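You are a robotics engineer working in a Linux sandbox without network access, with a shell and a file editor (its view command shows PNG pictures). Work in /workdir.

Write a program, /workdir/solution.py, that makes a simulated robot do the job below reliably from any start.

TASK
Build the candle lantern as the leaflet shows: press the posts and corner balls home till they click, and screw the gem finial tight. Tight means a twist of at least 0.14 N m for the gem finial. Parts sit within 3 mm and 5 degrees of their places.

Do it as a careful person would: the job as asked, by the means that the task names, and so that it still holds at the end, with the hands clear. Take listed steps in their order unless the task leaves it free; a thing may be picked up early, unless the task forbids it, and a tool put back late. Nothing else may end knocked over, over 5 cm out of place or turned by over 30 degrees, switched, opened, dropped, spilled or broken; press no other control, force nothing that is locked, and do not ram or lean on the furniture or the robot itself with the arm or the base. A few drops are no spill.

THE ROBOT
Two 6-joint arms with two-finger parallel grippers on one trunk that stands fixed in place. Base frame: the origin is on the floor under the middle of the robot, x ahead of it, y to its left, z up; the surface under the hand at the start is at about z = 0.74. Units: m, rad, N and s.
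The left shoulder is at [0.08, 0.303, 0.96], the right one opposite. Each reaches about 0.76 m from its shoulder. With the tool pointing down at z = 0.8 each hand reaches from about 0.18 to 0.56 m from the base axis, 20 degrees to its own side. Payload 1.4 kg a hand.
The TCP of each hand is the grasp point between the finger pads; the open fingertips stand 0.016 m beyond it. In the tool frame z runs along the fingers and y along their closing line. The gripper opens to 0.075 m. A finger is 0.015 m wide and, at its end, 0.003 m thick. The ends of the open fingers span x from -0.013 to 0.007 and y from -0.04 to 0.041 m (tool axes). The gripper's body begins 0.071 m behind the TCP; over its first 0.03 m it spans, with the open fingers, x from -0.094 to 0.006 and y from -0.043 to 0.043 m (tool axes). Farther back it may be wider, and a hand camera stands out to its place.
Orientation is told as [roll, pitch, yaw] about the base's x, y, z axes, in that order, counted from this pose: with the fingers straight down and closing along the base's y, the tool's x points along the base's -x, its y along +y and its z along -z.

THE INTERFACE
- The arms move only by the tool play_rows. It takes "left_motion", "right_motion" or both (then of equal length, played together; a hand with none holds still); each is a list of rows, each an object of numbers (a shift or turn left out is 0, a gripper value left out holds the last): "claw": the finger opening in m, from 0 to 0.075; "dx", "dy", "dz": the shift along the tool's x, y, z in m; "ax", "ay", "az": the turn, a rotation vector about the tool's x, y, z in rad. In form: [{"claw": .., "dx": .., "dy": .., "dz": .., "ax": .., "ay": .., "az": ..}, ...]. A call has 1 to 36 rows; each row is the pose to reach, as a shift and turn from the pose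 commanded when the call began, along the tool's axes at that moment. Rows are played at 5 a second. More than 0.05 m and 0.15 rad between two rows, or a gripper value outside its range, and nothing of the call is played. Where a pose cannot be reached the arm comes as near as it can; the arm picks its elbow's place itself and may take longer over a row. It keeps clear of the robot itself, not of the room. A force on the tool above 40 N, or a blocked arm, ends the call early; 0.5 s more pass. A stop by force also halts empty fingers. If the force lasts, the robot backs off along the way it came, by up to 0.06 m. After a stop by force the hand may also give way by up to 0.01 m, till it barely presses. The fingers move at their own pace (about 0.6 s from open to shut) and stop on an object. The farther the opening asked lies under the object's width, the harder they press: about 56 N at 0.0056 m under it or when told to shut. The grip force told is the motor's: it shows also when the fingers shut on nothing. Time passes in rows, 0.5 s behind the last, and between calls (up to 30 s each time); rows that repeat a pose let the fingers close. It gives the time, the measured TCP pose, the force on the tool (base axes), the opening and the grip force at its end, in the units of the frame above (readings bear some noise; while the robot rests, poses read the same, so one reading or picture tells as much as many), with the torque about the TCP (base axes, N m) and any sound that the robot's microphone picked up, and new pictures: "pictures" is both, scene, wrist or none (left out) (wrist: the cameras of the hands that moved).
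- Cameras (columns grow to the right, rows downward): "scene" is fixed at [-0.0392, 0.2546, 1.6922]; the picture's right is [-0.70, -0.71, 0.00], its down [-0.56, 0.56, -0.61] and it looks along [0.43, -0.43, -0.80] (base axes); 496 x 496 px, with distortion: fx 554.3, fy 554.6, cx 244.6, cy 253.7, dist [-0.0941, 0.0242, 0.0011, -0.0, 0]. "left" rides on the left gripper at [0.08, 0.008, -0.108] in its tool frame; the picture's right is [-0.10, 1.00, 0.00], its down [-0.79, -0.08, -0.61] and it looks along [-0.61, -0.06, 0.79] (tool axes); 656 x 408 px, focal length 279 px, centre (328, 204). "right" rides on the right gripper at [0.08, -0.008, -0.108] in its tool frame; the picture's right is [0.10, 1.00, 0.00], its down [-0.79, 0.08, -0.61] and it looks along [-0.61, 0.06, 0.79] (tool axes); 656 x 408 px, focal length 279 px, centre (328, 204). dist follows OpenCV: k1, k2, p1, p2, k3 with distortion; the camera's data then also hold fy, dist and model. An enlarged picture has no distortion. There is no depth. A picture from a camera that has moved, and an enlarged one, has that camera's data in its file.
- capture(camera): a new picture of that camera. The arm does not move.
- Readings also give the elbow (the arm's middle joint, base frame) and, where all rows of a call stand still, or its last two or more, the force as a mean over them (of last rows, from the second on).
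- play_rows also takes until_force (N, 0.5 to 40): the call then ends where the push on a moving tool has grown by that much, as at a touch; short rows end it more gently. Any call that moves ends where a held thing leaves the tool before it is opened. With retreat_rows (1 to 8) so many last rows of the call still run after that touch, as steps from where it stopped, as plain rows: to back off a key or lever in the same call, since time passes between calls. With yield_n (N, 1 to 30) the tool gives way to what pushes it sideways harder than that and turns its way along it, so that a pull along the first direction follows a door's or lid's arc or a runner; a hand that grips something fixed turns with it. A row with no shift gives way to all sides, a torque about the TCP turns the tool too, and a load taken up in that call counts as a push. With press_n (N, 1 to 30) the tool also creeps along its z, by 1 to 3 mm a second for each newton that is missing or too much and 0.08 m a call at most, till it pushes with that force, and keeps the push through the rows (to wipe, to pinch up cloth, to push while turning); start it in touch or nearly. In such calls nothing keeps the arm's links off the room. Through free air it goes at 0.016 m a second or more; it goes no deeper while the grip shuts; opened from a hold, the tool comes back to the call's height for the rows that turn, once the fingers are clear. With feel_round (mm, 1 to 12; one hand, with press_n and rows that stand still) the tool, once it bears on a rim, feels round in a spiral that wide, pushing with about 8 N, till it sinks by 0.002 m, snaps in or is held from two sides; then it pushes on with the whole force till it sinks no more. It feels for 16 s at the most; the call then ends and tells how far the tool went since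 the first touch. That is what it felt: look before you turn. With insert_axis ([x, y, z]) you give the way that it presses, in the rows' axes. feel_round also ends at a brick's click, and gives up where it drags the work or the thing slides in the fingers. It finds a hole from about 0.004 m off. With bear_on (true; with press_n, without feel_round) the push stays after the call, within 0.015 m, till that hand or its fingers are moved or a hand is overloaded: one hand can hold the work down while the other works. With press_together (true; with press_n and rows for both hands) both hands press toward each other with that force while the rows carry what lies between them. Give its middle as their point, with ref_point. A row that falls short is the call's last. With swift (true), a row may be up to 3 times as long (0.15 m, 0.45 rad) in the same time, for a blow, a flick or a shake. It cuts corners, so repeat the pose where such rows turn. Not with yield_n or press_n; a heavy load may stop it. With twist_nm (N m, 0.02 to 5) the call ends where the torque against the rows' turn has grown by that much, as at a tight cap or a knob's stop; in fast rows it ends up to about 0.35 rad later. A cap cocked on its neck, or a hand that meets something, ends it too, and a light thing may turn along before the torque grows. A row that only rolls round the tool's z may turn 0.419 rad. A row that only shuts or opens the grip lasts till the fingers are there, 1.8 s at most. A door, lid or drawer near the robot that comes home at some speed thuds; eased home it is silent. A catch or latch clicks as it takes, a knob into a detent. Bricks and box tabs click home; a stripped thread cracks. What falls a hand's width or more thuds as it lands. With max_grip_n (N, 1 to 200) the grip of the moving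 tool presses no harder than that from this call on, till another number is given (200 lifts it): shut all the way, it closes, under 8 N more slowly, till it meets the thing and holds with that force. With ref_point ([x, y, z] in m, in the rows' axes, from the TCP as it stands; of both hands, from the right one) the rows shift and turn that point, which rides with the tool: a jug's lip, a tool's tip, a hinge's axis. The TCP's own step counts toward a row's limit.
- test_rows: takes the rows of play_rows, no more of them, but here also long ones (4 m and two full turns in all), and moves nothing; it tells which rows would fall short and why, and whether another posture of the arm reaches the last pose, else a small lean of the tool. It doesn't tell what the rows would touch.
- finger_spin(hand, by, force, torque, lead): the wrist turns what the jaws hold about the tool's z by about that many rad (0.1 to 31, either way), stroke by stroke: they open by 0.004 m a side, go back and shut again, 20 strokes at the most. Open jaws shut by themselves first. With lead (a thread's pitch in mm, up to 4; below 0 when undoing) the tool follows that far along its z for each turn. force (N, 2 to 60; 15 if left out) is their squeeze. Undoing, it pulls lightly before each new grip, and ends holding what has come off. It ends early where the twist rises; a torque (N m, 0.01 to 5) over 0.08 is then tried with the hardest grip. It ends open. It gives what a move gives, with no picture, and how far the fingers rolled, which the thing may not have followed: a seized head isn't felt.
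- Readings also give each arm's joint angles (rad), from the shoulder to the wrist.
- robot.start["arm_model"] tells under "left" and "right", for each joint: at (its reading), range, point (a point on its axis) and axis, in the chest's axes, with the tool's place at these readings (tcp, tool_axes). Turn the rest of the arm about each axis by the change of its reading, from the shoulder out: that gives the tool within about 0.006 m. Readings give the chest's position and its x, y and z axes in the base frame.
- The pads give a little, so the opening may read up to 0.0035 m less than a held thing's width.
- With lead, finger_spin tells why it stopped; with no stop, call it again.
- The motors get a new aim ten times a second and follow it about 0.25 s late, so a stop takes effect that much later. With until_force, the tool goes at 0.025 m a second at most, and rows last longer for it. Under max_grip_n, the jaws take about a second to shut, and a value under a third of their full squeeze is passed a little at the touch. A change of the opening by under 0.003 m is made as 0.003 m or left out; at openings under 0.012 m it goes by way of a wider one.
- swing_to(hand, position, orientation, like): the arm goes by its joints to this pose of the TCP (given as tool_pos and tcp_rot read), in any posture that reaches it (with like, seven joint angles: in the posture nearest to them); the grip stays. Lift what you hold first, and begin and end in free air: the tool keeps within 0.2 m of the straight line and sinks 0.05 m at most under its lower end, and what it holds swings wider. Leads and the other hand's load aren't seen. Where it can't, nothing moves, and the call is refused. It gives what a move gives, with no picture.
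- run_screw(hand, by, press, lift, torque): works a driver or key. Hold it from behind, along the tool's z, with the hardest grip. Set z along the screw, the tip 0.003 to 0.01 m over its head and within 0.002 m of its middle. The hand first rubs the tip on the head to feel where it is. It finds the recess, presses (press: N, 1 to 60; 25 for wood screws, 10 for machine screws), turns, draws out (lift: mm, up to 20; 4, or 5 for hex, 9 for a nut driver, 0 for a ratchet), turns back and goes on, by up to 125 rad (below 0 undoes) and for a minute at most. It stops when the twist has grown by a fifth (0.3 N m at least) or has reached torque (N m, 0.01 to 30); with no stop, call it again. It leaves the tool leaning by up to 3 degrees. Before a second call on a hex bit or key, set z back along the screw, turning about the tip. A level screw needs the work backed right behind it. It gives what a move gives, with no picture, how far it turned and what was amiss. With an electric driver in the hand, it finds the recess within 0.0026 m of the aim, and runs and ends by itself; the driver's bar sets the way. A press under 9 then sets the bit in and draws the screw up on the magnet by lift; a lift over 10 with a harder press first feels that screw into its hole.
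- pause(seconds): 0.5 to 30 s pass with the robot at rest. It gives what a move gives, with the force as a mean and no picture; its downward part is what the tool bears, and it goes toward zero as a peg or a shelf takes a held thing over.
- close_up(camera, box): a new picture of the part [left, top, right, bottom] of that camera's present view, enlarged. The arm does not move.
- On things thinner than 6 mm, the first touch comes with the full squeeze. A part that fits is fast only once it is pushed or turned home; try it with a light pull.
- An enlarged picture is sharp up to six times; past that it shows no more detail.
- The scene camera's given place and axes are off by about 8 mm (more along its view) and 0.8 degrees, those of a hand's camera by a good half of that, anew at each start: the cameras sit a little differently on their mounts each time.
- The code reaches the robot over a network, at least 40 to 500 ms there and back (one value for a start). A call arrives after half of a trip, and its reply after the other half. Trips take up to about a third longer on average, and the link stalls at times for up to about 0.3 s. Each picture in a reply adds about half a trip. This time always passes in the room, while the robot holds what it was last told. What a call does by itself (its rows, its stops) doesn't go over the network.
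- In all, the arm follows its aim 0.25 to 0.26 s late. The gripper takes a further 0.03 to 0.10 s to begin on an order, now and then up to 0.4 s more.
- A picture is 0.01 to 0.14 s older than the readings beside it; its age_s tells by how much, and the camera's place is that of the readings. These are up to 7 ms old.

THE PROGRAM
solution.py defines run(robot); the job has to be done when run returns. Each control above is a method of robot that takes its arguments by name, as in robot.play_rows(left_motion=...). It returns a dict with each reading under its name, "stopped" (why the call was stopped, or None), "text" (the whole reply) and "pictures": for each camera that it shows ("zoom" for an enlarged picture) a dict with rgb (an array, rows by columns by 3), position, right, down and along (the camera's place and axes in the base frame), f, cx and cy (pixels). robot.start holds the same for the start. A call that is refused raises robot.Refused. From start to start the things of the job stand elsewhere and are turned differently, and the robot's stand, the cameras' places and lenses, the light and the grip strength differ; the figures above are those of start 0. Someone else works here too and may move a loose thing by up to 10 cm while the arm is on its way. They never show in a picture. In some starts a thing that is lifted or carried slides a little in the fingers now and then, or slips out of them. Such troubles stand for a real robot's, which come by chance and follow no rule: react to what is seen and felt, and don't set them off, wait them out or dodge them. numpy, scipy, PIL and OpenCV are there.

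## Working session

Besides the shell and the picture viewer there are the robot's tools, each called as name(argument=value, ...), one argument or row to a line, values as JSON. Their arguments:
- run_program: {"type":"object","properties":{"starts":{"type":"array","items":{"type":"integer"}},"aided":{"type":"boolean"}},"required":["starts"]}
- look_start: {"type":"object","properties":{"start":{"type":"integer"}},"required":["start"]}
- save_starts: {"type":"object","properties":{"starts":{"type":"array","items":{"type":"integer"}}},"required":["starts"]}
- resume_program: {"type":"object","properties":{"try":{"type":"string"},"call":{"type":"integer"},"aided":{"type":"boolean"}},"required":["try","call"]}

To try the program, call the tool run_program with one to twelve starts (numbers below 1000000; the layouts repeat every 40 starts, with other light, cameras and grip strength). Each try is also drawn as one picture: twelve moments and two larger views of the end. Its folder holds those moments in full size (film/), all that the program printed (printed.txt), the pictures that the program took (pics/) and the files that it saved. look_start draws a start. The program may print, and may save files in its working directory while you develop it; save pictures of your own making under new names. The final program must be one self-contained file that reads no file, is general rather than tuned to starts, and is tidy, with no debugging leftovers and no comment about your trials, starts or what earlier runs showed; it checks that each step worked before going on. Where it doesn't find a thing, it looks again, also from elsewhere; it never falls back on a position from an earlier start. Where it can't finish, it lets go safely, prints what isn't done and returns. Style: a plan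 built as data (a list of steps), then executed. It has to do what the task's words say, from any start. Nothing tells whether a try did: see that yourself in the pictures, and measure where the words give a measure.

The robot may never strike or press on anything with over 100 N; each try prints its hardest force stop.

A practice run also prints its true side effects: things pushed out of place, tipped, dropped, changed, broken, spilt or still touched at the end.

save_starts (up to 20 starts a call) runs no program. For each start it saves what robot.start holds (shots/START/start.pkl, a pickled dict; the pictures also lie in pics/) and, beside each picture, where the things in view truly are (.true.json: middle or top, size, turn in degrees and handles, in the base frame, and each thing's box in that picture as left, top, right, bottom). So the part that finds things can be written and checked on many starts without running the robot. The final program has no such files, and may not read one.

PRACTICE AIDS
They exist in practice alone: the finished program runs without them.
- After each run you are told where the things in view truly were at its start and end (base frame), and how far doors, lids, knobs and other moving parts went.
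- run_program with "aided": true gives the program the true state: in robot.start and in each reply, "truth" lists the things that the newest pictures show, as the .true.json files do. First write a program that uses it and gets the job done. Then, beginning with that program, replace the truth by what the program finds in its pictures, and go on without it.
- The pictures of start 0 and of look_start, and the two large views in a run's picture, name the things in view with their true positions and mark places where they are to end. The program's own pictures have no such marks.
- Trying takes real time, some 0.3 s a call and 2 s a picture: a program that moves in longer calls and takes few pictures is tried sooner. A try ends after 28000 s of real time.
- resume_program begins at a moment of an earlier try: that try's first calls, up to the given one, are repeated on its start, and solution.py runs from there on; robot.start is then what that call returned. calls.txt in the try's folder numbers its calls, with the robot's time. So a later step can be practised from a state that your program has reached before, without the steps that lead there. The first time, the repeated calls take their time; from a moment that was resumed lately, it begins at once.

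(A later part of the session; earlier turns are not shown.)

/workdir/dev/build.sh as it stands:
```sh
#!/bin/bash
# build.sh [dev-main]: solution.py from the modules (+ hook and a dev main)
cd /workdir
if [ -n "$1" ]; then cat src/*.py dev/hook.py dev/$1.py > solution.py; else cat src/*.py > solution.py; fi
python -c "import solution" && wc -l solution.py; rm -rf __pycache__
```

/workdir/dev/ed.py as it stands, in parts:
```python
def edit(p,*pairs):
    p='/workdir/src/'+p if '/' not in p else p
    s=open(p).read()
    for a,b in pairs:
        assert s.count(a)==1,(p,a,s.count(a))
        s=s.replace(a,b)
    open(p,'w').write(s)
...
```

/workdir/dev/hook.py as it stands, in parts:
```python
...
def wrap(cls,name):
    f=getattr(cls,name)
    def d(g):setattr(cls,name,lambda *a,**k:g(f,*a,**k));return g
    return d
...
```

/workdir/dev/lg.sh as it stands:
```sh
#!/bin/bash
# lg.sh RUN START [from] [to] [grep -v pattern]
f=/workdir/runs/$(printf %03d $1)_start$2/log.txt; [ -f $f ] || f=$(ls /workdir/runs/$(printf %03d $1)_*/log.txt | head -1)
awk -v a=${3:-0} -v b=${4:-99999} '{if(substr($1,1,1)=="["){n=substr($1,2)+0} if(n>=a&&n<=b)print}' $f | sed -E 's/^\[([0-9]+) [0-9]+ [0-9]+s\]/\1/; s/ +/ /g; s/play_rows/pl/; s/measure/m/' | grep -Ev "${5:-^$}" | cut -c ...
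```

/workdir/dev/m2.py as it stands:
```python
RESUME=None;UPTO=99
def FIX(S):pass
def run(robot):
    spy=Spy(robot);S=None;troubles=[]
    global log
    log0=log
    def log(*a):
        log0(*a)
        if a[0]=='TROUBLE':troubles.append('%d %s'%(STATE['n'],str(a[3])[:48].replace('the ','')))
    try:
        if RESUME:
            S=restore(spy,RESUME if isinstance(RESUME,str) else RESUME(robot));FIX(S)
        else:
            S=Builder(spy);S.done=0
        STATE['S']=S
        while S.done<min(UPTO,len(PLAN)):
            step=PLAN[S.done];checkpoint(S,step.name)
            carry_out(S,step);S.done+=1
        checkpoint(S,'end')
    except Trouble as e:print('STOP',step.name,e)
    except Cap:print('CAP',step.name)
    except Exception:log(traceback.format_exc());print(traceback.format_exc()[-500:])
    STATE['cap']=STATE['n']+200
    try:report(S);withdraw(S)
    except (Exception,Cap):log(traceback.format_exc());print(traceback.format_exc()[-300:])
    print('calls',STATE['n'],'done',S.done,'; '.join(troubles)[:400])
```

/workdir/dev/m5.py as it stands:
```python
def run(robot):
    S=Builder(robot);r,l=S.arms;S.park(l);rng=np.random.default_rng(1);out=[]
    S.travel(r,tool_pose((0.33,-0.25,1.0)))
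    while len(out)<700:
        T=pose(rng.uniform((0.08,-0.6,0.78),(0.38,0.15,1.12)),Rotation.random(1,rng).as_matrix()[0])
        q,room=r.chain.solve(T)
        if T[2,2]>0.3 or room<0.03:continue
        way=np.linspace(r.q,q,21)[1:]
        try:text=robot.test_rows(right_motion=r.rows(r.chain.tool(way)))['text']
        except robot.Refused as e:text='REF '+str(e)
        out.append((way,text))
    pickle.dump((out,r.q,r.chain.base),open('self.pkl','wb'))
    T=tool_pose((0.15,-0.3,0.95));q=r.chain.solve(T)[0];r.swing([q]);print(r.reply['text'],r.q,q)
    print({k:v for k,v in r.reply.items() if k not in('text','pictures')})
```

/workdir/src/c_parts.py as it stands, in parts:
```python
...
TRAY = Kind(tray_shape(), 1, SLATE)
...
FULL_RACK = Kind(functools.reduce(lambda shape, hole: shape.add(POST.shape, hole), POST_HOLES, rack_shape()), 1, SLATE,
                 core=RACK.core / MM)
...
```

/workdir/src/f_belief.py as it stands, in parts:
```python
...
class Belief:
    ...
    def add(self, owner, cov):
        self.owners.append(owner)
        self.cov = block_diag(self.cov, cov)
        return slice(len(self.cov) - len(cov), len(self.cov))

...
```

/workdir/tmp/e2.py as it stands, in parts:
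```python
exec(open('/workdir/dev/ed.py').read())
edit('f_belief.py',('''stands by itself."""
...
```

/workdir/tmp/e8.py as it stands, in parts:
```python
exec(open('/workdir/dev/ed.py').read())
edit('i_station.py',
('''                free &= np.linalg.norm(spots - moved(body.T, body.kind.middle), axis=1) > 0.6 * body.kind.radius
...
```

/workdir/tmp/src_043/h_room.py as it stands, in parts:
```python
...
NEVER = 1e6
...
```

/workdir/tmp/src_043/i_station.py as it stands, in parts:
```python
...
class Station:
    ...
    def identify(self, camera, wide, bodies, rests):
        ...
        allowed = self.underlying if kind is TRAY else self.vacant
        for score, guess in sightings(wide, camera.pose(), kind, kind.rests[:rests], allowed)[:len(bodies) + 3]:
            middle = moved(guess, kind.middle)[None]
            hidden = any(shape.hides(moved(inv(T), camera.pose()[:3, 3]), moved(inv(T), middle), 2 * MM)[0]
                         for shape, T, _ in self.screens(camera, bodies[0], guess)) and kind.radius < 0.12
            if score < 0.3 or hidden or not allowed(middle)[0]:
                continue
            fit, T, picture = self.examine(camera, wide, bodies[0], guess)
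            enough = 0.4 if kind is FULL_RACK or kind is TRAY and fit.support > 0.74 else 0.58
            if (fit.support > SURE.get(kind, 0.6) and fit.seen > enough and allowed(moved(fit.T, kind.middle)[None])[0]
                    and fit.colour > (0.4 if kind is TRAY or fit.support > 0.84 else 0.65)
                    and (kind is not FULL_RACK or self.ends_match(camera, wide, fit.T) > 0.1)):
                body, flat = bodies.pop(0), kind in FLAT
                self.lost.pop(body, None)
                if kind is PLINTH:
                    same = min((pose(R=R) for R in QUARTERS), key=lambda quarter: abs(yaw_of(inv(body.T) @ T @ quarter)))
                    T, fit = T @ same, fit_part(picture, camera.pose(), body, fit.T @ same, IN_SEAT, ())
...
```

```bash
cd /workdir; W=150 dev/lg.sh 44 92 604 700 'examine|FRONT| m l left| m r right' | sed -n 12,100p
```

```text
617 pl l 1 [ 0.72 -0.28 1.05 0.28 -0.1 -0.12] F[-5. 1. 0.] T[ 0.05 -0.03 -0.04] w16.7 
618 pl l 2 [0. 0. 0. 0. 0. 0.] {'max_grip_n': 10} F[ 4. -0. 2.] T[ 0.09 0.21 -0.14] w6.6 
619 pl l 6 [-20.05 3.93 -28.46 0.64 -0.09 -0.15] F[-4. 1. -4.] T[-0.01 0.04 -0.17] w2.4 
620 pl l 2 [0. 0. 0. 0. 0. 0.] F[-1. 1. -4.] T[-0.01 0.04 -0.18] w2.4 
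621 m l pane 3 True sup 0.79 seen 0.50 surp 1 moved [-0.4 -0.7 0. -0.4 0.6 -0.9] z1.5
622 m l pane 3 True sup 0.72 seen 0.58 surp 1 moved [ 0.1 0.3 0.1 0.2 -0. 0.2] z1.5
622 PLACE costs [ 3.49 1000000.92]
624 pl l 16 [-329.88 -241.81 37.27 4.39 -0.62 -2.91] F[ 2. -2. 2.] T[0.06 0.03 0.01] w2.2 
624 NOT THERE 3 [ -3.71 2.83 -20.75 1.69 3.8 0.12] [-1.02 0.9 0.61 1.03 0.22 0.44] (array([-1.02, 0.94, 0.6 , 1.06, 0.26, 0.42]), np.float64(0.0518389
625 pl l 3 [14.18 -5.59 14.6 3.02 1.91 -2.18] F[-1. -1. 0.] T[ 0.04 -0.03 0. ] w2.2 
625 LOOKOUTS 740 [4.83 5.27 5.61 5.71]
626 test_rows right hand would fall short: row 4, 5, 6, 7, 8 (row 4: the arm would meet the other arm; short by 0.004 m and 0.035 rad; another posture
628 pl r 15 [307.22 191.28 39.23 -4.62 17.98 30.34] F[ 2. -2. 2.] T[-0.05 0.04 0.04] w9.9 
630 m l pane 3 True sup 0.64 seen 0.62 surp 7 moved [-0.1 1.1 0.2 0.5 -0.1 0.5] z1.5
631 m l plinth None sup 0.00 seen 0.00 surp -1 moved [ 0. -0. 0. 0. 0. 0.] z1.8
632 m l post 3 None sup 0.00 seen 0.00 surp -1 moved [ 0. 0. 0. -0. -0. -0.] z4.5
633 m l post 4 True sup 0.75 seen 0.31 surp 3 moved [ 1.6 1.4 -1.2 0.1 0.3 0.7] z3.6
634 m r plinth True sup 0.80 seen 0.35 surp 1 moved [ 0.1 1.3 -0. 0.1 0. -0.1] z3.0
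635 m r post 3 True sup 0.75 seen 0.79 surp 1 moved [ 0.2 0. -0.1 -0.1 -0.1 -0.1] z4.5
636 m r post 4 True sup 0.80 seen 0.78 surp 1 moved [-0.1 0. 0. -0. -0. 0.1] z4.5 MEM 245
637 m r pane 3 True sup 0.57 seen 0.73 surp 4 moved [ 0.3 -0.4 -0.3 -0.3 -0.3 0.4] z2.1
637 ALIGN [-1.19 -1.88 18.84 0.14 -0.98 0.41] doubt 0.39
638 pl l 3 [ 9.28 2.37 10.13 1.23 -0.12 -0.3 ] F[ 4. -7. 4.] T[0.24 0.01 0.01] w2.2 
639 pl l 5 [-2.97 1.06 -2.48 -0.4 -0.42 0.66] F[ 3. -4. 2.] T[0.04 0.04 0.02] w2.2 
640 m l pane 3 True sup 0.75 seen 0.56 surp 1 moved [ 0. 0.1 -0.2 0.1 -0.1 0.1] z1.5
641 m l plinth None sup 0.11 seen 0.00 surp -1 moved [-0. -0. -0. -0. 0. 0.] z1.7
642 m l post 3 None sup 0.00 seen 0.00 surp -1 moved [-0. 0. 0. -0. 0. 0.] z4.5
643 m l post 4 True sup 0.73 seen 0.31 surp 0 moved [-0.2 -0. -0.4 -0. 0.1 0. ] z3.1
644 m r plinth True sup 0.81 seen 0.36 surp 0 moved [-0. -0. -0.1 -0. 0. 0. ] z3.0
645 m r post 3 True sup 0.74 seen 0.76 surp 1 moved [ 0.1 -0. -0.1 -0. -0. -0.1] z4.5
646 m r post 4 True sup 0.81 seen 0.74 surp 0 moved [-0.1 0. 0. 0. -0. 0.1] z4.5
647 m r pane 3 True sup 0.56 seen 0.72 surp 1 moved [ 0.2 -0.5 -0.2 -0.2 0. 0.1] z2.3
647 ALIGN [-0.56 -0.39 4.01 -0.11 0.24 0.49] doubt 0.35
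648 pl l 3 [ 7.6 -0.01 10.84 0.2 0.13 0.51] F[ 1. -2. 1.] T[0.03 0.02 0.06] w2.2 
648 DOWN [ 0.71 0.51 91.54 0.11 0. -0.03]
649 m l pane 3 True sup 0.57 seen 0.60 surp 1 moved [-0.3 0.2 0.2 0.1 0.2 0.1] z1.5
650 m l plinth None sup 0.59 seen 0.02 surp -1 moved [ 0. 0. -0. 0. 0. -0.] z1.7
651 m l post 3 None sup 0.00 seen 0.00 surp -1 moved [-0. 0. 0. -0. 0. -0.] z4.5
652 m l post 4 True sup 0.78 seen 0.34 surp 0 moved [ 0.3 0.3 -0.5 0. 0.1 0.1] z2.8
653 m r plinth True sup 0.83 seen 0.35 surp 0 moved [-0.2 0.2 -0.1 0. 0. 0. ] z3.0
654 m r post 3 True sup 0.75 seen 0.75 surp 0 moved [ 0.1 -0. -0. -0. -0. -0.1] z4.5
655 m r post 4 True sup 0.81 seen 0.73 surp 0 moved [-0.1 -0. 0.1 -0. -0. 0. ] z4.5
656 m r pane 3 True sup 0.53 seen 0.65 surp 1 moved [ 0.3 -0.5 -0.1 -0.1 -0.1 -0. ] z2.4
657 pl l 5 [11.92 0.22 17.85 -0. 0.09 0.03] F[ 7. -11. 2.] T[ 0.06 0.05 -0.04] w2.2 
658 pl l 2 [ 4.61 -0.25 7.59 -0.01 -0.03 0.06] F[ 6. -10. 2.] T[0.11 0.04 0.04] w2.2 
658 DOWN [ 1.18 0.96 59.92 0.22 0.11 0.01]
659 m l pane 3 True sup 0.66 seen 0.48 surp 0 moved [-0.1 0.1 0.1 0.1 0.1 0. ] z1.5
660 m l plinth None sup 0.00 seen 0.00 surp -1 moved [ 0. 0. -0. -0. -0. -0.] z1.5
661 m l post 3 True sup 0.86 seen 0.26 surp 1 moved [ 0.8 1. -0.2 0. -0. 0.1] z4.5
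662 m l post 4 True sup 0.65 seen 0.28 surp 3 moved [-0.9 -0.2 0.1 -0. 0.1 -0.1] z2.5
663 m r plinth True sup 0.85 seen 0.31 surp 0 moved [ 0. -0. 0. -0. 0. 0.] z3.0
664 m r post 3 True sup 0.75 seen 0.75 surp 0 moved [-0. -0. -0. -0. -0. -0.] z4.5
665 m r post 4 True sup 0.80 seen 0.67 surp 0 moved [-0. 0. 0. -0. -0. 0.] z4.5
666 m r pane 3 True sup 0.57 seen 0.47 surp 1 moved [ 0.4 -0.2 -0.3 -0.2 -0.2 -0.1] z2.8
667 pl l 5 [13.69 0.19 20.45 0.21 0.1 -0.13] F[ 1. -1. 2.] T[0.05 0.05 0.03] w2.2 
668 pl l 4 [ 7.8 -0.19 12.54 -0.03 -0.02 0.05] F[1. 0. 1.] T[0.01 0.02 0.04] w2.2 
669 pl l 13 [-1.54 0.51 -3.35 0.08 0.3 0.03] F[ 0. -0. -2.] T[-0.09 -0.04 -0.03] w2.2 
669 DOWN [-1.3 5.03 8.61 1.37 0.52 -0.58]
670 m l pane 3 None sup 0.84 seen 0.18 surp -1 moved [ 0. -0. 0. 0. -0. 0.] z1.5
671 m l plinth None sup 0.00 seen 0.00 surp -1 moved [ 0. -0. 0. 0. -0. 0.] z1.5
672 m l post 3 True sup 0.72 seen 0.45 surp 19 moved [ 0.7 4.5 -0.9 0.4 0.1 0. ] z1.8
673 m l post 4 None sup 0.80 seen 0.02 surp -1 moved [-0. 0. -0. 0. -0. 0.] z2.2
674 m r plinth True sup 0.86 seen 0.32 surp 2 moved [-1.4 2.9 -0. 0. 0. -1.3] z3.0
675 m r post 3 True sup 0.73 seen 0.74 surp 0 moved [ 0.1 0.1 0. -0. -0. -0.1] z4.5
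676 m r post 4 True sup 0.92 seen 0.34 surp 0 moved [-0.1 0. 0. 0. -0. -0. ] z4.5
677 m r pane 3 True sup 0.67 seen 0.27 surp 19 moved [ 0.1 3.4 -0.8 0.6 0.1 -0. ] z3.3
678 pl l 3 [17.65 -1.57 19.8 0.68 -0.44 1.01] F[ 3. -5. 2.] T[0.28 0.06 0.08] w2.2 
678 DOWN [ 1.12 0.59 0.01 0.22 -0.11 -0.03]
679 m l pane 3 None sup 0.00 seen 0.00 surp -1 moved [ 0. 0. 0. 0. -0. -0.] z1.5
680 m l plinth None sup 0.00 seen 0.00 surp -1 moved [ 0. 0. 0. -0. -0. 0.] z1.5
681 m l post 3 True sup 0.72 seen 0.48 surp 2 moved [ 0.2 -1.2 0.3 -0.1 -0. -0. ] z1.6
682 m l post 4 None sup 0.62 seen 0.00 surp -1 moved [ 0. -0. 0. 0. -0. -0.] z2.1
683 m r plinth True sup 0.89 seen 0.31 surp 0 moved [-0. -0. -0. 0. 0. 0.] z2.9
684 m r post 3 True sup 0.74 seen 0.58 surp 0 moved [ 0. -0. 0. -0. -0. -0.] z4.5
685 m r post 4 True sup 0.91 seen 0.32 surp 0 moved [-0. 0. -0. 0. 0. -0.] z4.5
686 m r pane 3 None sup 0.67 seen 0.10 surp -1 moved [ 0. 0. 0. -0. -0. -0.] z3.4
686 IN [ 0.67 2.22 -0.68 0.32 0.04 -0.06]
687 pl l 2 [0. 0. 0. 0. 0. 0.] F[-1. 0. -0.] T[-0.01 0.04 -0.01] w10.3 
688 pl l 9 [-20.6 0.4 -69.27 0.08 0.12 0.22] F[-1. 1. -3.] T[-0.01 -0.04 0.04] w10.3 
689 m l plinth None sup 0.00 seen 0.00 surp -1 moved [0. 0. 0. 0. 0. 0.] z1.8
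690 m l pane 3 True sup 0.87 seen 0.34 surp 10 moved [-4. 0.7 -2.4 0.2 2.7 -0.2] z2.2
691 m r plinth True sup 0.89 seen 0.31 surp 1 moved [0.5 0. 0. 0. 0. 0.1] z2.9
692 m r pane 3 True sup 0.73 seen 0.50 surp 4 moved [ 1.4 -0.3 -0.8 0.1 -1.9 -0.1] z3.4
692 SEATED [True, True] [-0.12 -0.02 -0.61 0.04 0.37 -0.18]
692 CHECKPOINT end
692 plinth room [ 384.6 -188.1 752.5] yaw 1 tilt 0
692 rack room [501.9 78.5 757.5] yaw -2 tilt 0
692 frame room [ 555.3 -382.3 757.9] yaw -1 tilt 0
692 roof room [ 578.7 -630.3 766. ] yaw -24 tilt 0
```

```bash
cd /workdir; python - <<'E'
s=open('dev/m2.py').read()
s+='''
FORCED=set()
@wrap(Builder,'ways_in')
def _(f,S,arm,mate,seats,*d):
    ways=f(S,arm,mate,seats,*d)
    if arm.held.kind.deep and mate is S.plinth and arm.held not in FORCED:
        FORCED.add(arm.held);log('FORCED');return [w._replace(cost=NEVER) for w in ways]
    return ways
@wrap(Handler,'offers')
def _(f,S,giver,values):
    o,c=f(S,giver,values)
    return o,c+NEVER*giver.held.kind.deep
'''
open('dev/m5.py','w').write(s.replace('UPTO=99','UPTO=12',1))
E
dev/build.sh m5
```

```text
2711 solution.py
```

run_program(
  starts=[102,103,104,105,106,107],
)

```text
start 102: the program ran to its end; ended at 1228 s after 1263 calls; force stops 0; side effects: none; picture: runs/045_start102/film.png
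truly, at the start (base frame, m): lantern plinth middle [0.458, -0.085, 0.753], turned 100.0 degrees; mirror pane middle [0.413, 0.176, 0.797], turned -89.0 degrees; lattice pane middle [0.481, 0.178, 0.797], turned -89.0 degrees; lattice pane middle [0.549, 0.18, 0.797], turned -89.0 degrees; lattice pane middle [0.617, 0.181, 0.797], turned -89.0 degrees; candle cup middle [0.351, -0.242, 0.758], turned 51.0 degrees; battery candle middle [0.37, -0.347, 0.781], turned -70.0 degrees; top frame middle [0.553, -0.325, 0.759], turned -90.0 degrees; lantern roof middle [0.582, -0.479, 0.774], turned 79.0 degrees; grooved post middle [0.417, 0.057, 0.808], turned -89.0 degrees; grooved post middle [0.485, 0.058, 0.808], turned -89.0 degrees; grooved post middle [0.553, 0.06, 0.808], turned -89.0 degrees; grooved post middle [0.621, 0.061, 0.808], turned -89.0 degrees; gem finial middle [0.344, -0.562, 0.754], turned 112.0 degrees; corner ball middle [0.451, -0.374, 0.758], turned -26.0 degrees; corner ball middle [0.453, -0.43, 0.758], turned -90.0 degrees
truly, at the end (base frame, m): lantern plinth middle [0.36, -0.117, 0.753], turned 89.0 degrees; mirror pane middle [0.41, -0.118, 0.809], turned -91.0 degrees; lattice pane middle [0.361, -0.067, 0.809], turned -1.0 degrees; lattice pane middle [0.359, -0.167, 0.809], turned 179.0 degrees; lattice pane middle [0.311, -0.116, 0.809], turned -91.0 degrees; candle cup middle [0.36, -0.117, 0.772], turned 51.0 degrees; battery candle middle [0.36, -0.117, 0.797], turned 170.0 degrees; top frame middle [0.553, -0.325, 0.759], turned -90.0 degrees; lantern roof middle [0.582, -0.479, 0.774], turned 79.0 degrees; grooved post middle [0.412, -0.068, 0.808], turned -92.0 degrees; grooved post middle [0.409, -0.168, 0.808],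 turned -91.0 degrees; grooved post middle [0.312, -0.066, 0.808], turned 178.0 degrees; grooved post middle [0.309, -0.166, 0.808], turned -93.0 degrees; gem finial middle [0.344, -0.562, 0.754], turned 112.0 degrees; corner ball middle [0.451, -0.374, 0.758], turned -26.0 degrees; corner ball middle [0.453, -0.43, 0.758], turned -90.0 degrees
calls 1263 done 12

start 103: the program ran to its end; ended at 1517 s after 984 calls; force stops 0; side effects: none; picture: runs/045_start103/film.png
truly, at the start (base frame, m): lantern plinth middle [0.44, -0.134, 0.753], turned 117.0 degrees; mirror pane middle [0.238, 0.18, 0.797], turned -93.0 degrees; lattice pane middle [0.306, 0.177, 0.797], turned -93.0 degrees; lattice pane middle [0.374, 0.173, 0.797], turned -93.0 degrees; lattice pane middle [0.442, 0.17, 0.797], turned -93.0 degrees; candle cup middle [0.216, -0.281, 0.76], turned -180.0 degrees; battery candle middle [0.19, -0.397, 0.777], turned 168.0 degrees; top frame middle [0.403, -0.325, 0.759], turned -90.0 degrees; lantern roof middle [0.446, -0.52, 0.773], turned -97.0 degrees; grooved post middle [0.234, 0.06, 0.808], turned -93.0 degrees; grooved post middle [0.302, 0.057, 0.808], turned -93.0 degrees; grooved post middle [0.37, 0.054, 0.808], turned -93.0 degrees; grooved post middle [0.438, 0.05, 0.808], turned -93.0 degrees; gem finial middle [0.248, -0.485, 0.76], turned -90.0 degrees; corner ball middle [0.269, -0.438, 0.758], turned 120.0 degrees; corner ball middle [0.347, -0.455, 0.758], turned 174.0 degrees
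truly, at the end (base frame, m): lantern plinth middle [0.32, -0.083, 0.753], turned 105.0 degrees; mirror pane middle [0.368, -0.069, 0.809], turned -75.0 degrees; lattice pane middle [0.333, -0.131, 0.809], turned -165.0 degrees; lattice pane middle [0.307, -0.035, 0.809], turned 15.0 degrees; lattice pane middle [0.272, -0.096, 0.809], turned -75.0 degrees; candle cup middle [0.319, -0.083, 0.772], turned 94.0 degrees; battery candle middle [0.318, -0.083, 0.797], turned 121.0 degrees; top frame middle [0.403, -0.325, 0.759], turned -90.0 degrees; lantern roof middle [0.446, -0.52, 0.773], turned -97.0 degrees; grooved post middle [0.381, -0.118, 0.808], turned -75.0 degrees; grooved post middle [0.355, -0.022, 0.808], turned 15.0 degrees; grooved post middle [0.258, -0.048, 0.808], turned -75.0 degrees; grooved post middle [0.284, -0.144, 0.808], turned -165.0 degrees; gem finial middle [0.248, -0.485, 0.76], turned -90.0 degrees; corner ball middle [0.269, -0.438, 0.758], turned 120.0 degrees; corner ball middle [0.347, -0.455, 0.758], turned 174.0 degrees
calls 984 done 12

start 104: the program ran to its end; ended at 839 s after 877 calls; force stops 0; side effects: none; picture: runs/045_start104/film.png
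truly, at the start (base frame, m): lantern plinth middle [0.485, -0.225, 0.753], turned -144.0 degrees; mirror pane middle [0.379, 0.089, 0.797], turned -92.0 degrees; lattice pane middle [0.447, 0.087, 0.797], turned -92.0 degrees; lattice pane middle [0.515, 0.085, 0.797], turned -92.0 degrees; lattice pane middle [0.582, 0.083, 0.797], turned -92.0 degrees; candle cup middle [0.403, -0.395, 0.76], turned -90.0 degrees; battery candle middle [0.438, -0.485, 0.781], turned -4.0 degrees; top frame middle [0.553, -0.425, 0.759], turned -90.0 degrees; lantern roof middle [0.583, -0.562, 0.774], turned -90.0 degrees; grooved post middle [0.376, -0.031, 0.808], turned -92.0 degrees; grooved post middle [0.444, -0.033, 0.808], turned -92.0 degrees; grooved post middle [0.512, -0.035, 0.808], turned -92.0 degrees; grooved post middle [0.58, -0.037, 0.808], turned -92.0 degrees; gem finial middle [0.439, -0.543, 0.76], turned 37.0 degrees; corner ball middle [0.326, -0.477, 0.75], turned -166.0 degrees; corner ball middle [0.471, -0.601, 0.758], turned 25.0 degrees
truly, at the end (base frame, m): lantern plinth middle [0.397, -0.234, 0.753], turned -156.0 degrees; mirror pane middle [0.442, -0.215, 0.809], turned 114.0 degrees; lattice pane middle [0.377, -0.188, 0.809], turned -156.0 degrees; lattice pane middle [0.417, -0.28, 0.809], turned -155.0 degrees; lattice pane middle [0.351, -0.254, 0.809], turned 115.0 degrees; candle cup middle [0.396, -0.235, 0.772], turned -66.0 degrees; battery candle middle [0.396, -0.235, 0.797], turned -165.0 degrees; top frame middle [0.553, -0.425, 0.759], turned -90.0 degrees; lantern roof middle [0.583, -0.562, 0.774], turned -90.0 degrees; grooved post middle [0.421, -0.168, 0.808], turned 114.0 degrees; grooved post middle [0.463,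 -0.259, 0.808], turned -156.0 degrees; grooved post middle [0.33, -0.209, 0.808], turned -65.0 degrees; grooved post middle [0.372, -0.301, 0.808], turned -68.0 degrees; gem finial middle [0.439, -0.543, 0.76], turned 37.0 degrees; corner ball middle [0.326, -0.477, 0.75], turned -166.0 degrees; corner ball middle [0.471, -0.601, 0.758], turned 25.0 degrees
calls 877 done 12

start 105: the program ran to its end; ended at 1323 s after 1335 calls; force stops 0; side effects: none; picture: runs/045_start105/film.png
truly, at the start (base frame, m): lantern plinth middle [0.441, 0.042, 0.753], turned 92.0 degrees; mirror pane middle [0.411, 0.31, 0.797], turned -88.0 degrees; lattice pane middle [0.479, 0.312, 0.797], turned -88.0 degrees; lattice pane middle [0.547, 0.314, 0.797], turned -88.0 degrees; lattice pane middle [0.615, 0.316, 0.797], turned -88.0 degrees; candle cup middle [0.399, -0.114, 0.76], turned -120.0 degrees; battery candle middle [0.416, -0.208, 0.781], turned 135.0 degrees; top frame middle [0.53, -0.134, 0.759], turned -11.0 degrees; lantern roof middle [0.598, -0.368, 0.773], turned 19.0 degrees; grooved post middle [0.416, 0.19, 0.808], turned -88.0 degrees; grooved post middle [0.483, 0.192, 0.808], turned -88.0 degrees; grooved post middle [0.551, 0.194, 0.808], turned -88.0 degrees; grooved post middle [0.619, 0.196, 0.808], turned -88.0 degrees; gem finial middle [0.36, -0.283, 0.76], turned -127.0 degrees; corner ball middle [0.479, -0.237, 0.758], turned -157.0 degrees; corner ball middle [0.555, -0.259, 0.758], turned -86.0 degrees
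truly, at the end (base frame, m): lantern plinth middle [0.392, 0.056, 0.753], turned 79.0 degrees; mirror pane middle [0.441, 0.047, 0.809], turned -101.0 degrees; lattice pane middle [0.401, 0.105, 0.809], turned 170.0 degrees; lattice pane middle [0.382, 0.006, 0.809], turned 169.0 degrees; lattice pane middle [0.343, 0.065, 0.809], turned -101.0 degrees; candle cup middle [0.392, 0.055, 0.772], turned 79.0 degrees; battery candle middle [0.392, 0.055, 0.797], turned 79.0 degrees; top frame middle [0.53, -0.134, 0.759], turned -11.0 degrees; lantern roof middle [0.598, -0.368, 0.773], turned 19.0 degrees; grooved post middle [0.45, 0.095, 0.808], turned -101.0 degrees; grooved post middle [0.431, -0.003, 0.808], turned -100.0 degrees; grooved post middle [0.352, 0.114, 0.808], turned 80.0 degrees; grooved post middle [0.333, 0.016, 0.808], turned -102.0 degrees; gem finial middle [0.36, -0.283, 0.76], turned -127.0 degrees; corner ball middle [0.479, -0.237, 0.758], turned -157.0 degrees; corner ball middle [0.555, -0.259, 0.758], turned -86.0 degrees
calls 1335 done 12 796 pane 1 does not go home; 1055 pane 2 does not go home

start 106: the program ran to its end; ended at 1048 s after 884 calls; force stops 0; side effects: none; picture: runs/045_start106/film.png
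truly, at the start (base frame, m): lantern plinth middle [0.386, -0.153, 0.753], turned 59.0 degrees; mirror pane middle [0.293, 0.132, 0.797], turned -91.0 degrees; lattice pane middle [0.361, 0.131, 0.797], turned -91.0 degrees; lattice pane middle [0.429, 0.13, 0.797], turned -91.0 degrees; lattice pane middle [0.497, 0.129, 0.797], turned -91.0 degrees; candle cup middle [0.248, -0.305, 0.758], turned 142.0 degrees; battery candle middle [0.347, -0.511, 0.781], turned -7.0 degrees; top frame middle [0.453, -0.375, 0.759], turned -90.0 degrees; lantern roof middle [0.496, -0.542, 0.774], turned -81.0 degrees; grooved post middle [0.292, 0.012, 0.808], turned -91.0 degrees; grooved post middle [0.36, 0.011, 0.808], turned -91.0 degrees; grooved post middle [0.428, 0.01, 0.808], turned -91.0 degrees; grooved post middle [0.496, 0.009, 0.808], turned -91.0 degrees; gem finial middle [0.292, -0.498, 0.76], turned 6.0 degrees; corner ball middle [0.412, -0.586, 0.75], turned -11.0 degrees; corner ball middle [0.416, -0.467, 0.758], turned 170.0 degrees
truly, at the end (base frame, m): lantern plinth middle [0.386, -0.153, 0.753], turned 59.0 degrees; mirror pane middle [0.429, -0.178, 0.809], turned -121.0 degrees; lattice pane middle [0.412, -0.11, 0.809], turned 150.0 degrees; lattice pane middle [0.36, -0.196, 0.809], turned 150.0 degrees; lattice pane middle [0.343, -0.128, 0.809], turned -121.0 degrees; candle cup middle [0.385, -0.152, 0.772], turned 33.0 degrees; battery candle middle [0.384, -0.153, 0.797], turned 66.0 degrees; top frame middle [0.453, -0.375, 0.759], turned -90.0 degrees; lantern roof middle [0.496, -0.542, 0.774], turned -81.0 degrees; grooved post middle [0.455, -0.135, 0.808], turned 149.0 degrees; grooved post middle [0.403, -0.221, 0.808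], turned 149.0 degrees; grooved post middle [0.369, -0.084, 0.808], turned -121.0 degrees; grooved post middle [0.318, -0.17, 0.808], turned -121.0 degrees; gem finial middle [0.292, -0.498, 0.76], turned 6.0 degrees; corner ball middle [0.412, -0.586, 0.75], turned -11.0 degrees; corner ball middle [0.416, -0.467, 0.758], turned 170.0 degrees
calls 884 done 12

start 107: the program ran to its end; ended at 993 s after 996 calls; force stops 0; side effects: none; picture: runs/045_start107/film.png
truly, at the start (base frame, m): lantern plinth middle [0.346, -0.103, 0.753], turned 120.0 degrees; mirror pane middle [0.299, 0.189, 0.797], turned -93.0 degrees; lattice pane middle [0.367, 0.186, 0.797], turned -93.0 degrees; lattice pane middle [0.434, 0.182, 0.797], turned -93.0 degrees; lattice pane middle [0.502, 0.178, 0.797], turned -93.0 degrees; candle cup middle [0.27, -0.267, 0.76], turned -152.0 degrees; battery candle middle [0.405, -0.56, 0.759], turned -6.0 degrees; top frame middle [0.453, -0.325, 0.759], turned -90.0 degrees; lantern roof middle [0.504, -0.45, 0.774], turned 99.0 degrees; grooved post middle [0.294, 0.07, 0.808], turned -93.0 degrees; grooved post middle [0.361, 0.066, 0.808], turned -93.0 degrees; grooved post middle [0.429, 0.062, 0.808], turned -93.0 degrees; grooved post middle [0.497, 0.058, 0.808], turned -93.0 degrees; gem finial middle [0.24, -0.474, 0.755], turned 41.0 degrees; corner ball middle [0.417, -0.433, 0.758], turned -74.0 degrees; corner ball middle [0.37, -0.457, 0.758], turned -43.0 degrees
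truly, at the end (base frame, m): lantern plinth middle [0.341, -0.097, 0.753], turned 123.0 degrees; mirror pane middle [0.383, -0.07, 0.809], turned -57.0 degrees; lattice pane middle [0.315, -0.054, 0.809], turned -147.0 degrees; lattice pane middle [0.368, -0.14, 0.809], turned -147.0 degrees; lattice pane middle [0.3, -0.125, 0.809], turned -57.0 degrees; candle cup middle [0.341, -0.098, 0.772], turned 133.0 degrees; battery candle middle [0.34, -0.098, 0.797], turned -125.0 degrees; top frame middle [0.453, -0.325, 0.759], turned -90.0 degrees; lantern roof middle [0.504, -0.45, 0.774], turned 99.0 degrees; grooved post middle [0.356, -0.028, 0.808], turned -148.0 degrees; grooved post middle [0.41, -0.113, 0.808], turned -147.0 degrees; grooved post middle [0.272, -0.082, 0.808], turned -58.0 degrees; grooved post middle [0.326, -0.166, 0.808], turned -147.0 degrees; gem finial middle [0.24, -0.474, 0.755], turned 41.0 degrees; corner ball middle [0.417, -0.433, 0.758], turned -74.0 degrees; corner ball middle [0.37, -0.457, 0.758], turned -43.0 degrees
calls 996 done 12
```

```bash
cd /workdir; for s in 102 103 104 105 106 107; do echo $s $(grep -c FORCED runs/045_start$s/log.txt) $(grep -c "SEATED" runs/045_start$s/log.txt); done; W=140 dev/lg.sh 45 105 720 797 ' m |pl |test_rows'; echo; W=140 dev/lg.sh 45 105 985 1056 ' m |pl |test_rows'
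```

```text
102 4 14
103 4 14
104 4 14
105 4 12
106 4 14
107 4 14
731 PLACE costs [ 0.53 1000000.09]
731 FORCED
731 REGRASP direct 1000000.0 down 1000000.0 over 1000018.1 [-0.19 0. -0.98]
731 PLACE costs [0.36 0.36 0.37]
735 LOOKOUTS 400 [6.13 6.58 7.01 7.03]
742 ALIGN [ 6.78 9.27 18.59 -0.49 0.02 0.56] doubt 1.62
749 ALIGN [ 1.13 3.71 4.8 0.53 -0.53 0.64] doubt 1.53
756 ALIGN [ 0.37 -1.06 6.69 -0.09 0. 0.13] doubt 1.42
761 ALIGN [-1.75 -2.95 2.84 -0.13 0.2 -0.23] doubt 1.39
767 DOWN [ 1.45 1.65 12.65 0.19 -0.35 0.22]
773 DOWN [ 0. -3.31 14.09 -0.16 -0.38 -0.21]
779 DOWN [-3.52 -6.51 15.6 -0.41 -0.38 -0.32]
785 DOWN [-3.45 -5.64 16.1 -0.31 -0.53 -0.34]
791 DOWN [-2.56 -4.48 15.91 -0.4 -0.57 -0.37]
795 IN [-3.23 -5.04 16.37 -0.36 -0.57 -0.55]
796 TROUBLE left lattice pane : the pane 1 does not go home
797 PLACE costs [ 0.52 1000000.08]

985 ALIGN [-1.7 -1.47 6.14 -0.76 0.29 0.66] doubt 1.09
993 ALIGN [-0.03 0.9 5.54 -0.29 -0.02 -0.14] doubt 1.08
995 DOWN [-0.35 0.95 13.57 -0.3 0.09 -0.08]
1004 ALIGN [-1.43 0.65 5.87 -0.26 0.36 -0.74] doubt 1.07
1012 ALIGN [-1.74 -0.1 6.56 0.3 0.07 0.22] doubt 1.14
1018 ALIGN [-0.33 -1.58 6.19 0.13 -0.21 -0.39] doubt 1.07
1024 ALIGN [ 0.13 1.36 6.25 -0.01 0.17 -0.46] doubt 1.04
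1027 DOWN [-0.69 1.79 12.58 -0.5 0.13 0.48]
1032 DOWN [-1.08 -1.2 12.79 -0.69 0.23 0.27]
1038 DOWN [-1.59 -2.43 13.23 -0.76 0.05 0.29]
1044 DOWN [-1.09 -0.75 13.17 -0.56 -0.15 0.01]
1050 DOWN [-0.68 -1.9 12.93 -0.51 -0.27 -0.06]
1054 IN [-1.38 -2.17 13.22 -0.55 -0.31 -0.11]
1055 TROUBLE right lattice pane : the pane 2 does not go home
1056 PLACE costs [ 1.15 1000000.11]
```

```bash
cd /workdir; W=140 dev/lg.sh 43 94 0 135 ' pl |FRONT|test_rows| m ' | grep -i "ball\|TROUBLE" | head -50; grep -h "corner ball\|roof board" runs/043_start94/*.txt | head -2 | cut -c1-300; ls runs/043_start94 | head -30
```

```text
35 examine ball 1 sup 0.86 seen 0.95 col 1.00 [ 0.42 -0.07 0.76] tilt 2/0
36 examine ball 2 sup 0.23 seen 0.94 col 1.00 [ 0.27 -0.37 0.75] tilt 7/0
44 examine ball 2 sup 0.27 seen 0.52 col 0.87 [0.53 0.47 0.77] tilt 0/0
45 examine ball 2 sup 0.17 seen 0.94 col 1.00 [0.54 0.46 0.76] tilt 3/0
52 examine ball 2 sup 0.63 seen 0.86 col 1.00 [ 0.48 -0.26 0.75] tilt 33/0
61 examine ball 3 sup 0.27 seen 0.59 col 0.87 [0.53 0.48 0.76] tilt 0/0
62 examine ball 3 sup 0.23 seen 0.95 col 0.50 [0.48 0.53 0.75] tilt 6/0
63 examine ball 3 sup 0.15 seen 0.95 col 1.00 [ 0.54 -0. 0.75] tilt 2/0
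69 examine ball 3 sup 0.59 seen 0.82 col 1.00 [ 0.51 -0.21 0.75] tilt 21/21
80 examine ball 4 sup 0.92 seen 0.60 col 0.83 [ 0.48 -0.25 0.75] tilt 7/0
81 examine ball 4 sup 0.17 seen 0.82 col 1.00 [ 0.53 -0.68 0.75] tilt 1/0
82 examine ball 4 sup 0.16 seen 0.94 col 1.00 [ 0.45 -0.24 0.75] tilt 3/0
91 examine ball 4 sup 0.23 seen 0.85 col 0.83 [0.27 0.05 0.77] tilt 8/0
95 examine ball 4 sup 0.94 seen 0.48 col 1.00 [ 0.43 -0.24 0.76] tilt 0/0
95 TROUBLE arms calibrated : cannot find the ball 4
100 examine ball 4 sup 0.83 seen 0.89 col 1.00 [ 0.43 -0.24 0.76] tilt 3/0
calls.txt
ck0005.pkl
ck0126.pkl
ck0148.pkl
ck0183.pkl
ck0235.pkl
ck0280.pkl
ck0314.pkl
ck0345.pkl
ck0382.pkl
ck0463.pkl
ck0551.pkl
ck0659.pkl
ck0754.pkl
ck0795.pkl
ck0883.pkl
ck0954.pkl
ck1025.pkl
ck1109.pkl
ck1140.pkl
ck1171.pkl
ck1379.pkl
film
film.png
log.txt
o
pics
printed.txt
solution.py
```

```bash
cd /workdir; for s in 95 97 101; do echo == $s; grep TROUBLE runs/043_start$s/log.txt; done
```

```text
== 95
[585 759 121s] TROUBLE right lattice pane : no camera shows the seat for the pane 2
[675 872 153s] TROUBLE front lattice pane : the right arm finds no way to its place
== 97
[783 711 151s] TROUBLE far left ball : the ball 2 is not where it should be
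[970 976 190s] TROUBLE near right ball : the fingers did not get hold of the ball 4
== 101
[484 622 95s] TROUBLE near right post : the post 4 does not go in
```

```bash
cd /workdir; W=150 dev/lg.sh 43 95 560 600 ' m . (left|right) '; echo; W=190 dev/lg.sh 43 95 660 690 ' m '; echo; W=150 dev/lg.sh 43 101 380 500 ' m |pl '
```

```text
560 m r pane 2 True sup 0.54 seen 0.77 surp 2 moved [-0.3 1.3 -0.4 -0.1 -2. -0. ] z2.2
562 pl r 3 [-1.51 6.91 20.65 1.32 0.35 -1.2 ] F[-1. -1. 2.] T[0. 0.01 0.08] w16.2 
563 pl r 1 [ 2.63 -0.08 -1.18 0.26 0.64 0.52] F[-2. -2. -1.] T[ 0.04 -0.02 0.06] w16.2 
564 m r pane 2 True sup 0.56 seen 0.73 surp 1 moved [-0.4 -0.4 -0.7 -0.1 0.2 0. ] z2.0
566 pl r 6 [ 1.92 1.17 47.82 -0.46 -0.09 0.14] F[-2. -3. -0.] T[-0.06 0.02 0.02] w16.2 
567 pl r 1 [-1.96 -1.67 0.88 0.17 -0.61 -0.11] F[ 0. -0. -0.] T[-0.02 -0.02 0.02] w16.2 
568 pl r 2 [0. 0. 0. 0. 0. 0.] F[2. 1. 1.] T[-0.09 -0.04 0. ] w2.1 
569 pl r 6 [-14.28 -1.7 -31.89 -0.01 -0.16 0.01] F[-0. 0. -2.] T[ 0.02 -0.06 -0.04] w2.1 
570 m r pane 2 True sup 0.67 seen 0.55 surp 0 moved [ 0. -0.3 -0.4 -0.3 -0.2 0.1] z1.7
571 m r pane 2 True sup 0.68 seen 0.54 surp 0 moved [ 0. -0. -0.3 -0.1 -0. 0. ] z1.7
571 PLACE costs [ 1.38 1000000.43]
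573 pl r 19 [ 237.43 32.71 -214.7 40.79 1.18 92.91] F[2. 1. 1.] T[-0.01 0.04 -0.05] w2.1 
573 LOOKOUTS 544 [3.04 3.23 3.5 3.54]
575 pl l 26 [ 375.04 -357.16 139.32 74.08 -31.96 149.43] F[-2. 1. -1.] T[ 0.02 -0.05 0.09] w13.9 
577 m r pane 2 True sup 0.62 seen 0.54 surp 0 moved [ 0.4 0. -0.3 0. -0.1 0. ] z1.8
578 m r plinth None sup 0.77 seen 0.11 surp -1 moved [ 0. -0. 0. -0. 0. -0.] z3.0
579 m r post 1 True sup 0.72 seen 0.46 surp 2 moved [-1.9 -1.4 -0.5 -0.1 0.2 0. ] z3.8
580 m r post 4 True sup 0.83 seen 0.36 surp 1 moved [ 0.2 0.2 0.1 0.1 0. -0.3] z4.5
581 m l plinth None sup 0.93 seen 0.09 surp -1 moved [-0. 0. 0. 0. 0. -0.] z2.3
582 m l post 1 None sup 0.53 seen 0.08 surp -1 moved [ 0. -0. 0. 0. -0. -0.] z3.1
583 m l post 4 True sup 0.82 seen 0.13 surp 9 moved [ 8.1 -5.1 -2.4 0.3 -0.2 6.6] z3.1
584 m l pane 2 True sup 0.76 seen 0.90 surp 15 moved [-2.6 -3. 4.5 -0.2 -0.4 -0.6] z3.0
584 ALIGN [-9.87 4.51 23.76 0.67 -0.32 -5.58] doubt 2.51
585 pl r 1 [ 0.28 -0. 0.05 0.13 0.04 -0.07] F[0. 0. 0.] T[-0.01 0.01 0.02] w2.1 
585 TROUBLE right lattice pane : no camera shows the seat for the pane 2
586 m r pane 2 True sup 0.62 seen 0.54 surp 0 moved [ 0.3 0.1 -0.3 0.1 -0.1 0.1] z1.7
586 PLACE costs [ 3.37 1000000.42]
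587 pl l 26 [ 111.39 -173.43 -495.2 -74.1 31.73 -149.23] F[2. 2. 1.] T[-0.06 -0.01 -0.04] w13.9 
589 pl r 3 [-7.85 -2.82 9.28 -1.51 0.18 -5.41] F[-0. 1. 2.] T[-0.05 0.11 -0.08] w2.1 
589 LOOKOUTS 491 [3.06 3.31 3.37 3.49]
591 pl l 21 [ 354.05 -441.65 120.62 44.98 -8.45 67.78] F[-1. 2. 1.] T[ 0.02 0.05 -0.02] w13.9 
593 m r pane 2 True sup 0.62 seen 0.53 surp 0 moved [-0. 0. -0.2 0. 0. 0. ] z1.7
594 m r plinth False sup 0.40 seen 0.14 surp -1 moved [-0. 0. 0. 0. 0. 0.] z2.9
595 m r post 1 True sup 0.71 seen 0.53 surp 6 moved [-9.8 -3.8 -0.4 -0. -0.1 -5.4] z3.7
596 m r post 4 True sup 0.84 seen 0.23 surp 3 moved [-0.2 2. 0.7 0.4 -0.3 -2.1] z4.5
597 m l plinth True sup 0.91 seen 0.13 surp 1 moved [-1. -0.2 -0.2 -0.1 0.1 0.1] z2.9
598 m l post 1 True sup 0.74 seen 0.34 surp 1 moved [-0.2 -0. 0.2 0. 0.1 -0.4] z3.7
599 m l post 4 True sup 0.81 seen 0.51 surp 1 moved [-0.4 0.4 0.3 -0. -0.1 -0. ] z4.2
600 m l pane 2 True sup 0.69 seen 0.90 surp 4 moved [-0.8 -0.1 -0.7 0.2 0. -0.4] z2.3
600 ALIGN [ 7.51 -2.57 16.52 -0.09 -0.04 5.22] doubt 0.48

662 pl l 2 [ 2.81 -1.49 11.71 -2.39 -0.17 0.24] F[ 5. -1. 0.] T[-0.01 0.11 -0.02] w17.0 
663 pl l 1 [-1.64 0.16 0.76 -0.57 0.33 0.29] F[2. 0. 1.] T[-0.01 0.05 -0.03] w17.0 
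666 pl l 6 [-3.6 0.9 44.28 -0.3 0.13 0.16] F[ 0. 0. -0.] T[-0.01 0.02 -0.02] w17.0 
667 pl l 1 [ 2.78 -1.85 3.32 0.61 0.29 -0.2 ] F[2. 0. 0.] T[-0.02 0.07 -0.05] w17.0 
668 pl l 2 [0. 0. 0. 0. 0. 0.] F[-1. 0. 1.] T[-0.06 -0.08 -0.09] w2.1 
669 pl l 6 [-12.19 -0.15 -32.71 -0.05 0.04 0.02] F[ 0. -1. -1.] T[-0.03 -0.06 -0.03] w2.1 
671 PLACE costs [ 1.73 1000000.32]
673 pl l 12 [-278.3 -116.33 -2.12 3.31 2.38 10.82] F[-1. 3. 0.] T[ 0.06 0.02 -0.04] w2.1 
673 LOOKOUTS 629 [7.04 7.71 8.18 8.23]
674 NOT THERE None [ 151.81 278.27 -134.62 35.89 48.22 -69.65] [-0.93 0.24 1.46 1.44 0.01 -0.05] (array([-0.32, 0.74, 1.75, 1.36, -0.74, 1.6 ]), np.float64(0.17386653977679867)) [-0.929, 0.2
674 NOT THERE None [ 151.81 278.27 -134.62 35.89 48.22 -69.65] [-0.93 0.24 1.46 1.44 0.01 -0.05] (array([-0.32, 0.74, 1.75, 1.36, -0.74, 1.6 ]), np.float64(0.17386653977679867)) [-0.929, 0.2
674 NOT THERE None [ 151.81 278.27 -134.62 35.89 48.22 -69.65] [-0.93 0.24 1.46 1.44 0.01 -0.05] (array([-0.32, 0.74, 1.75, 1.36, -0.74, 1.6 ]), np.float64(0.17386653977679867)) [-0.929, 0.2
674 NOT THERE None [ 151.81 278.27 -134.62 35.89 48.22 -69.65] [-0.93 0.24 1.46 1.44 0.01 -0.05] (array([-0.32, 0.74, 1.75, 1.36, -0.74, 1.6 ]), np.float64(0.17386653977679867)) [-0.929, 0.2
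675 pl l 1 [ 0. 0. 0. -0. 0. 0.] F[-0. 1. -1.] T[ 0.01 0.04 -0.02] w2.1 
675 TROUBLE front lattice pane : the right arm finds no way to its place
676 PLACE costs [ 1.73 1000000.32]
678 pl l 3 [ 2.19 -2.37 5.67 0.68 0.13 -0.05] F[ 2. -3. 2.] T[ 0. -0.01 0. ] w2.1 
678 LOOKOUTS 612 [4.97 5.13 6.58 6.8 ]
680 pl r 25 [ 151.62 401.47 96.79 -69.96 -26.22 -143.27] F[ 1. -0. 1.] T[-0.06 0.04 -0.02] w10.1 
689 ALIGN [ 3.43 4.21 13.54 2.43 -0.91 -0.15] doubt 0.37
690 pl l 3 [ 1.78 -1.6 8.8 0.17 -2.61 -0.26] F[-3. 4. -3.] T[ 0.05 -0.07 0.01] w2.1 

384 ALIGN [-0.93 0.6 5.61 -0.24 0.12 0.08] doubt 0.31
390 DOWN [-1.45 -1.4 11.07 0.11 0.05 -0.45]
399 ALIGN [-6.31 -1.43 7.18 -0.07 1.06 -0.22] doubt 0.31
406 ALIGN [-0.54 -0.28 6.64 -0.19 0.12 0.06] doubt 0.31
408 DOWN [-0.82 -0.32 11.34 0.07 0.35 -0.53]
417 ALIGN [-3.34 -0.85 7.79 -0.22 0.81 -0.13] doubt 0.30
423 ALIGN [-1.12 -1.23 6.37 -0.2 -0.13 -0.05] doubt 0.30
429 ALIGN [-1.62 0.01 4.11 -0.25 0.23 -0.04] doubt 0.30
435 ALIGN [-0.46 -0.96 6.75 -0.28 0.11 -0.09] doubt 0.30
441 DOWN [-1.61 0.39 11.22 -0.03 0.32 -0.51]
450 ALIGN [-3.61 1.86 8.08 -0.21 0.95 -0.4 ] doubt 0.30
457 ALIGN [-0.04 -0.51 8.48 -0.23 -0.06 0.11] doubt 0.30
460 DOWN [ 0.62 -1.23 11.05 -0.27 -0.21 -0.19]
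469 ALIGN [-4.74 -3.57 7.59 -0.49 0.51 -0.16] doubt 0.31
475 ALIGN [-0.23 0.62 8.05 -0.17 -0.2 -0.04] doubt 0.30
478 DOWN [-1.28 2.16 11.54 0.03 0.51 -0.39]
484 TROUBLE near right post : the post 4 does not go in
485 PLACE costs [ 0.68 3.64 1000000.42]
490 ALIGN [ 1.16 4.34 24.02 0.87 -0.48 0.49] doubt 0.52
493 ALIGN [ 0.24 0. 6.6 -0.11 -0.13 -0.37] doubt 0.51
494 DOWN [ 0.23 -0.14 1.77 -0.23 0.46 -0.29]
495 PUSHED 18 [-0.48 -1.14 0.78 -0.25 1.03 -0.49] True
497 IN [-0.49 -0.28 0.5 -0.18 0.93 -0.52]
```

```bash
cd /workdir; cat > tmp/e3.py <<'E'
exec(open('/workdir/dev/ed.py').read())
edit('i_station.py',("enough = 0.4 if kind is FULL_RACK or kind is TRAY and fit.support > 0.74 else 0.58","enough = 0.4 if kind is FULL_RACK or fit.support > (0.74 if kind is TRAY else 0.88) else 0.58"))
E
python tmp/e3.py; dev/build.sh m2; cp -r src tmp/src_046
```

```text
2699 solution.py
```

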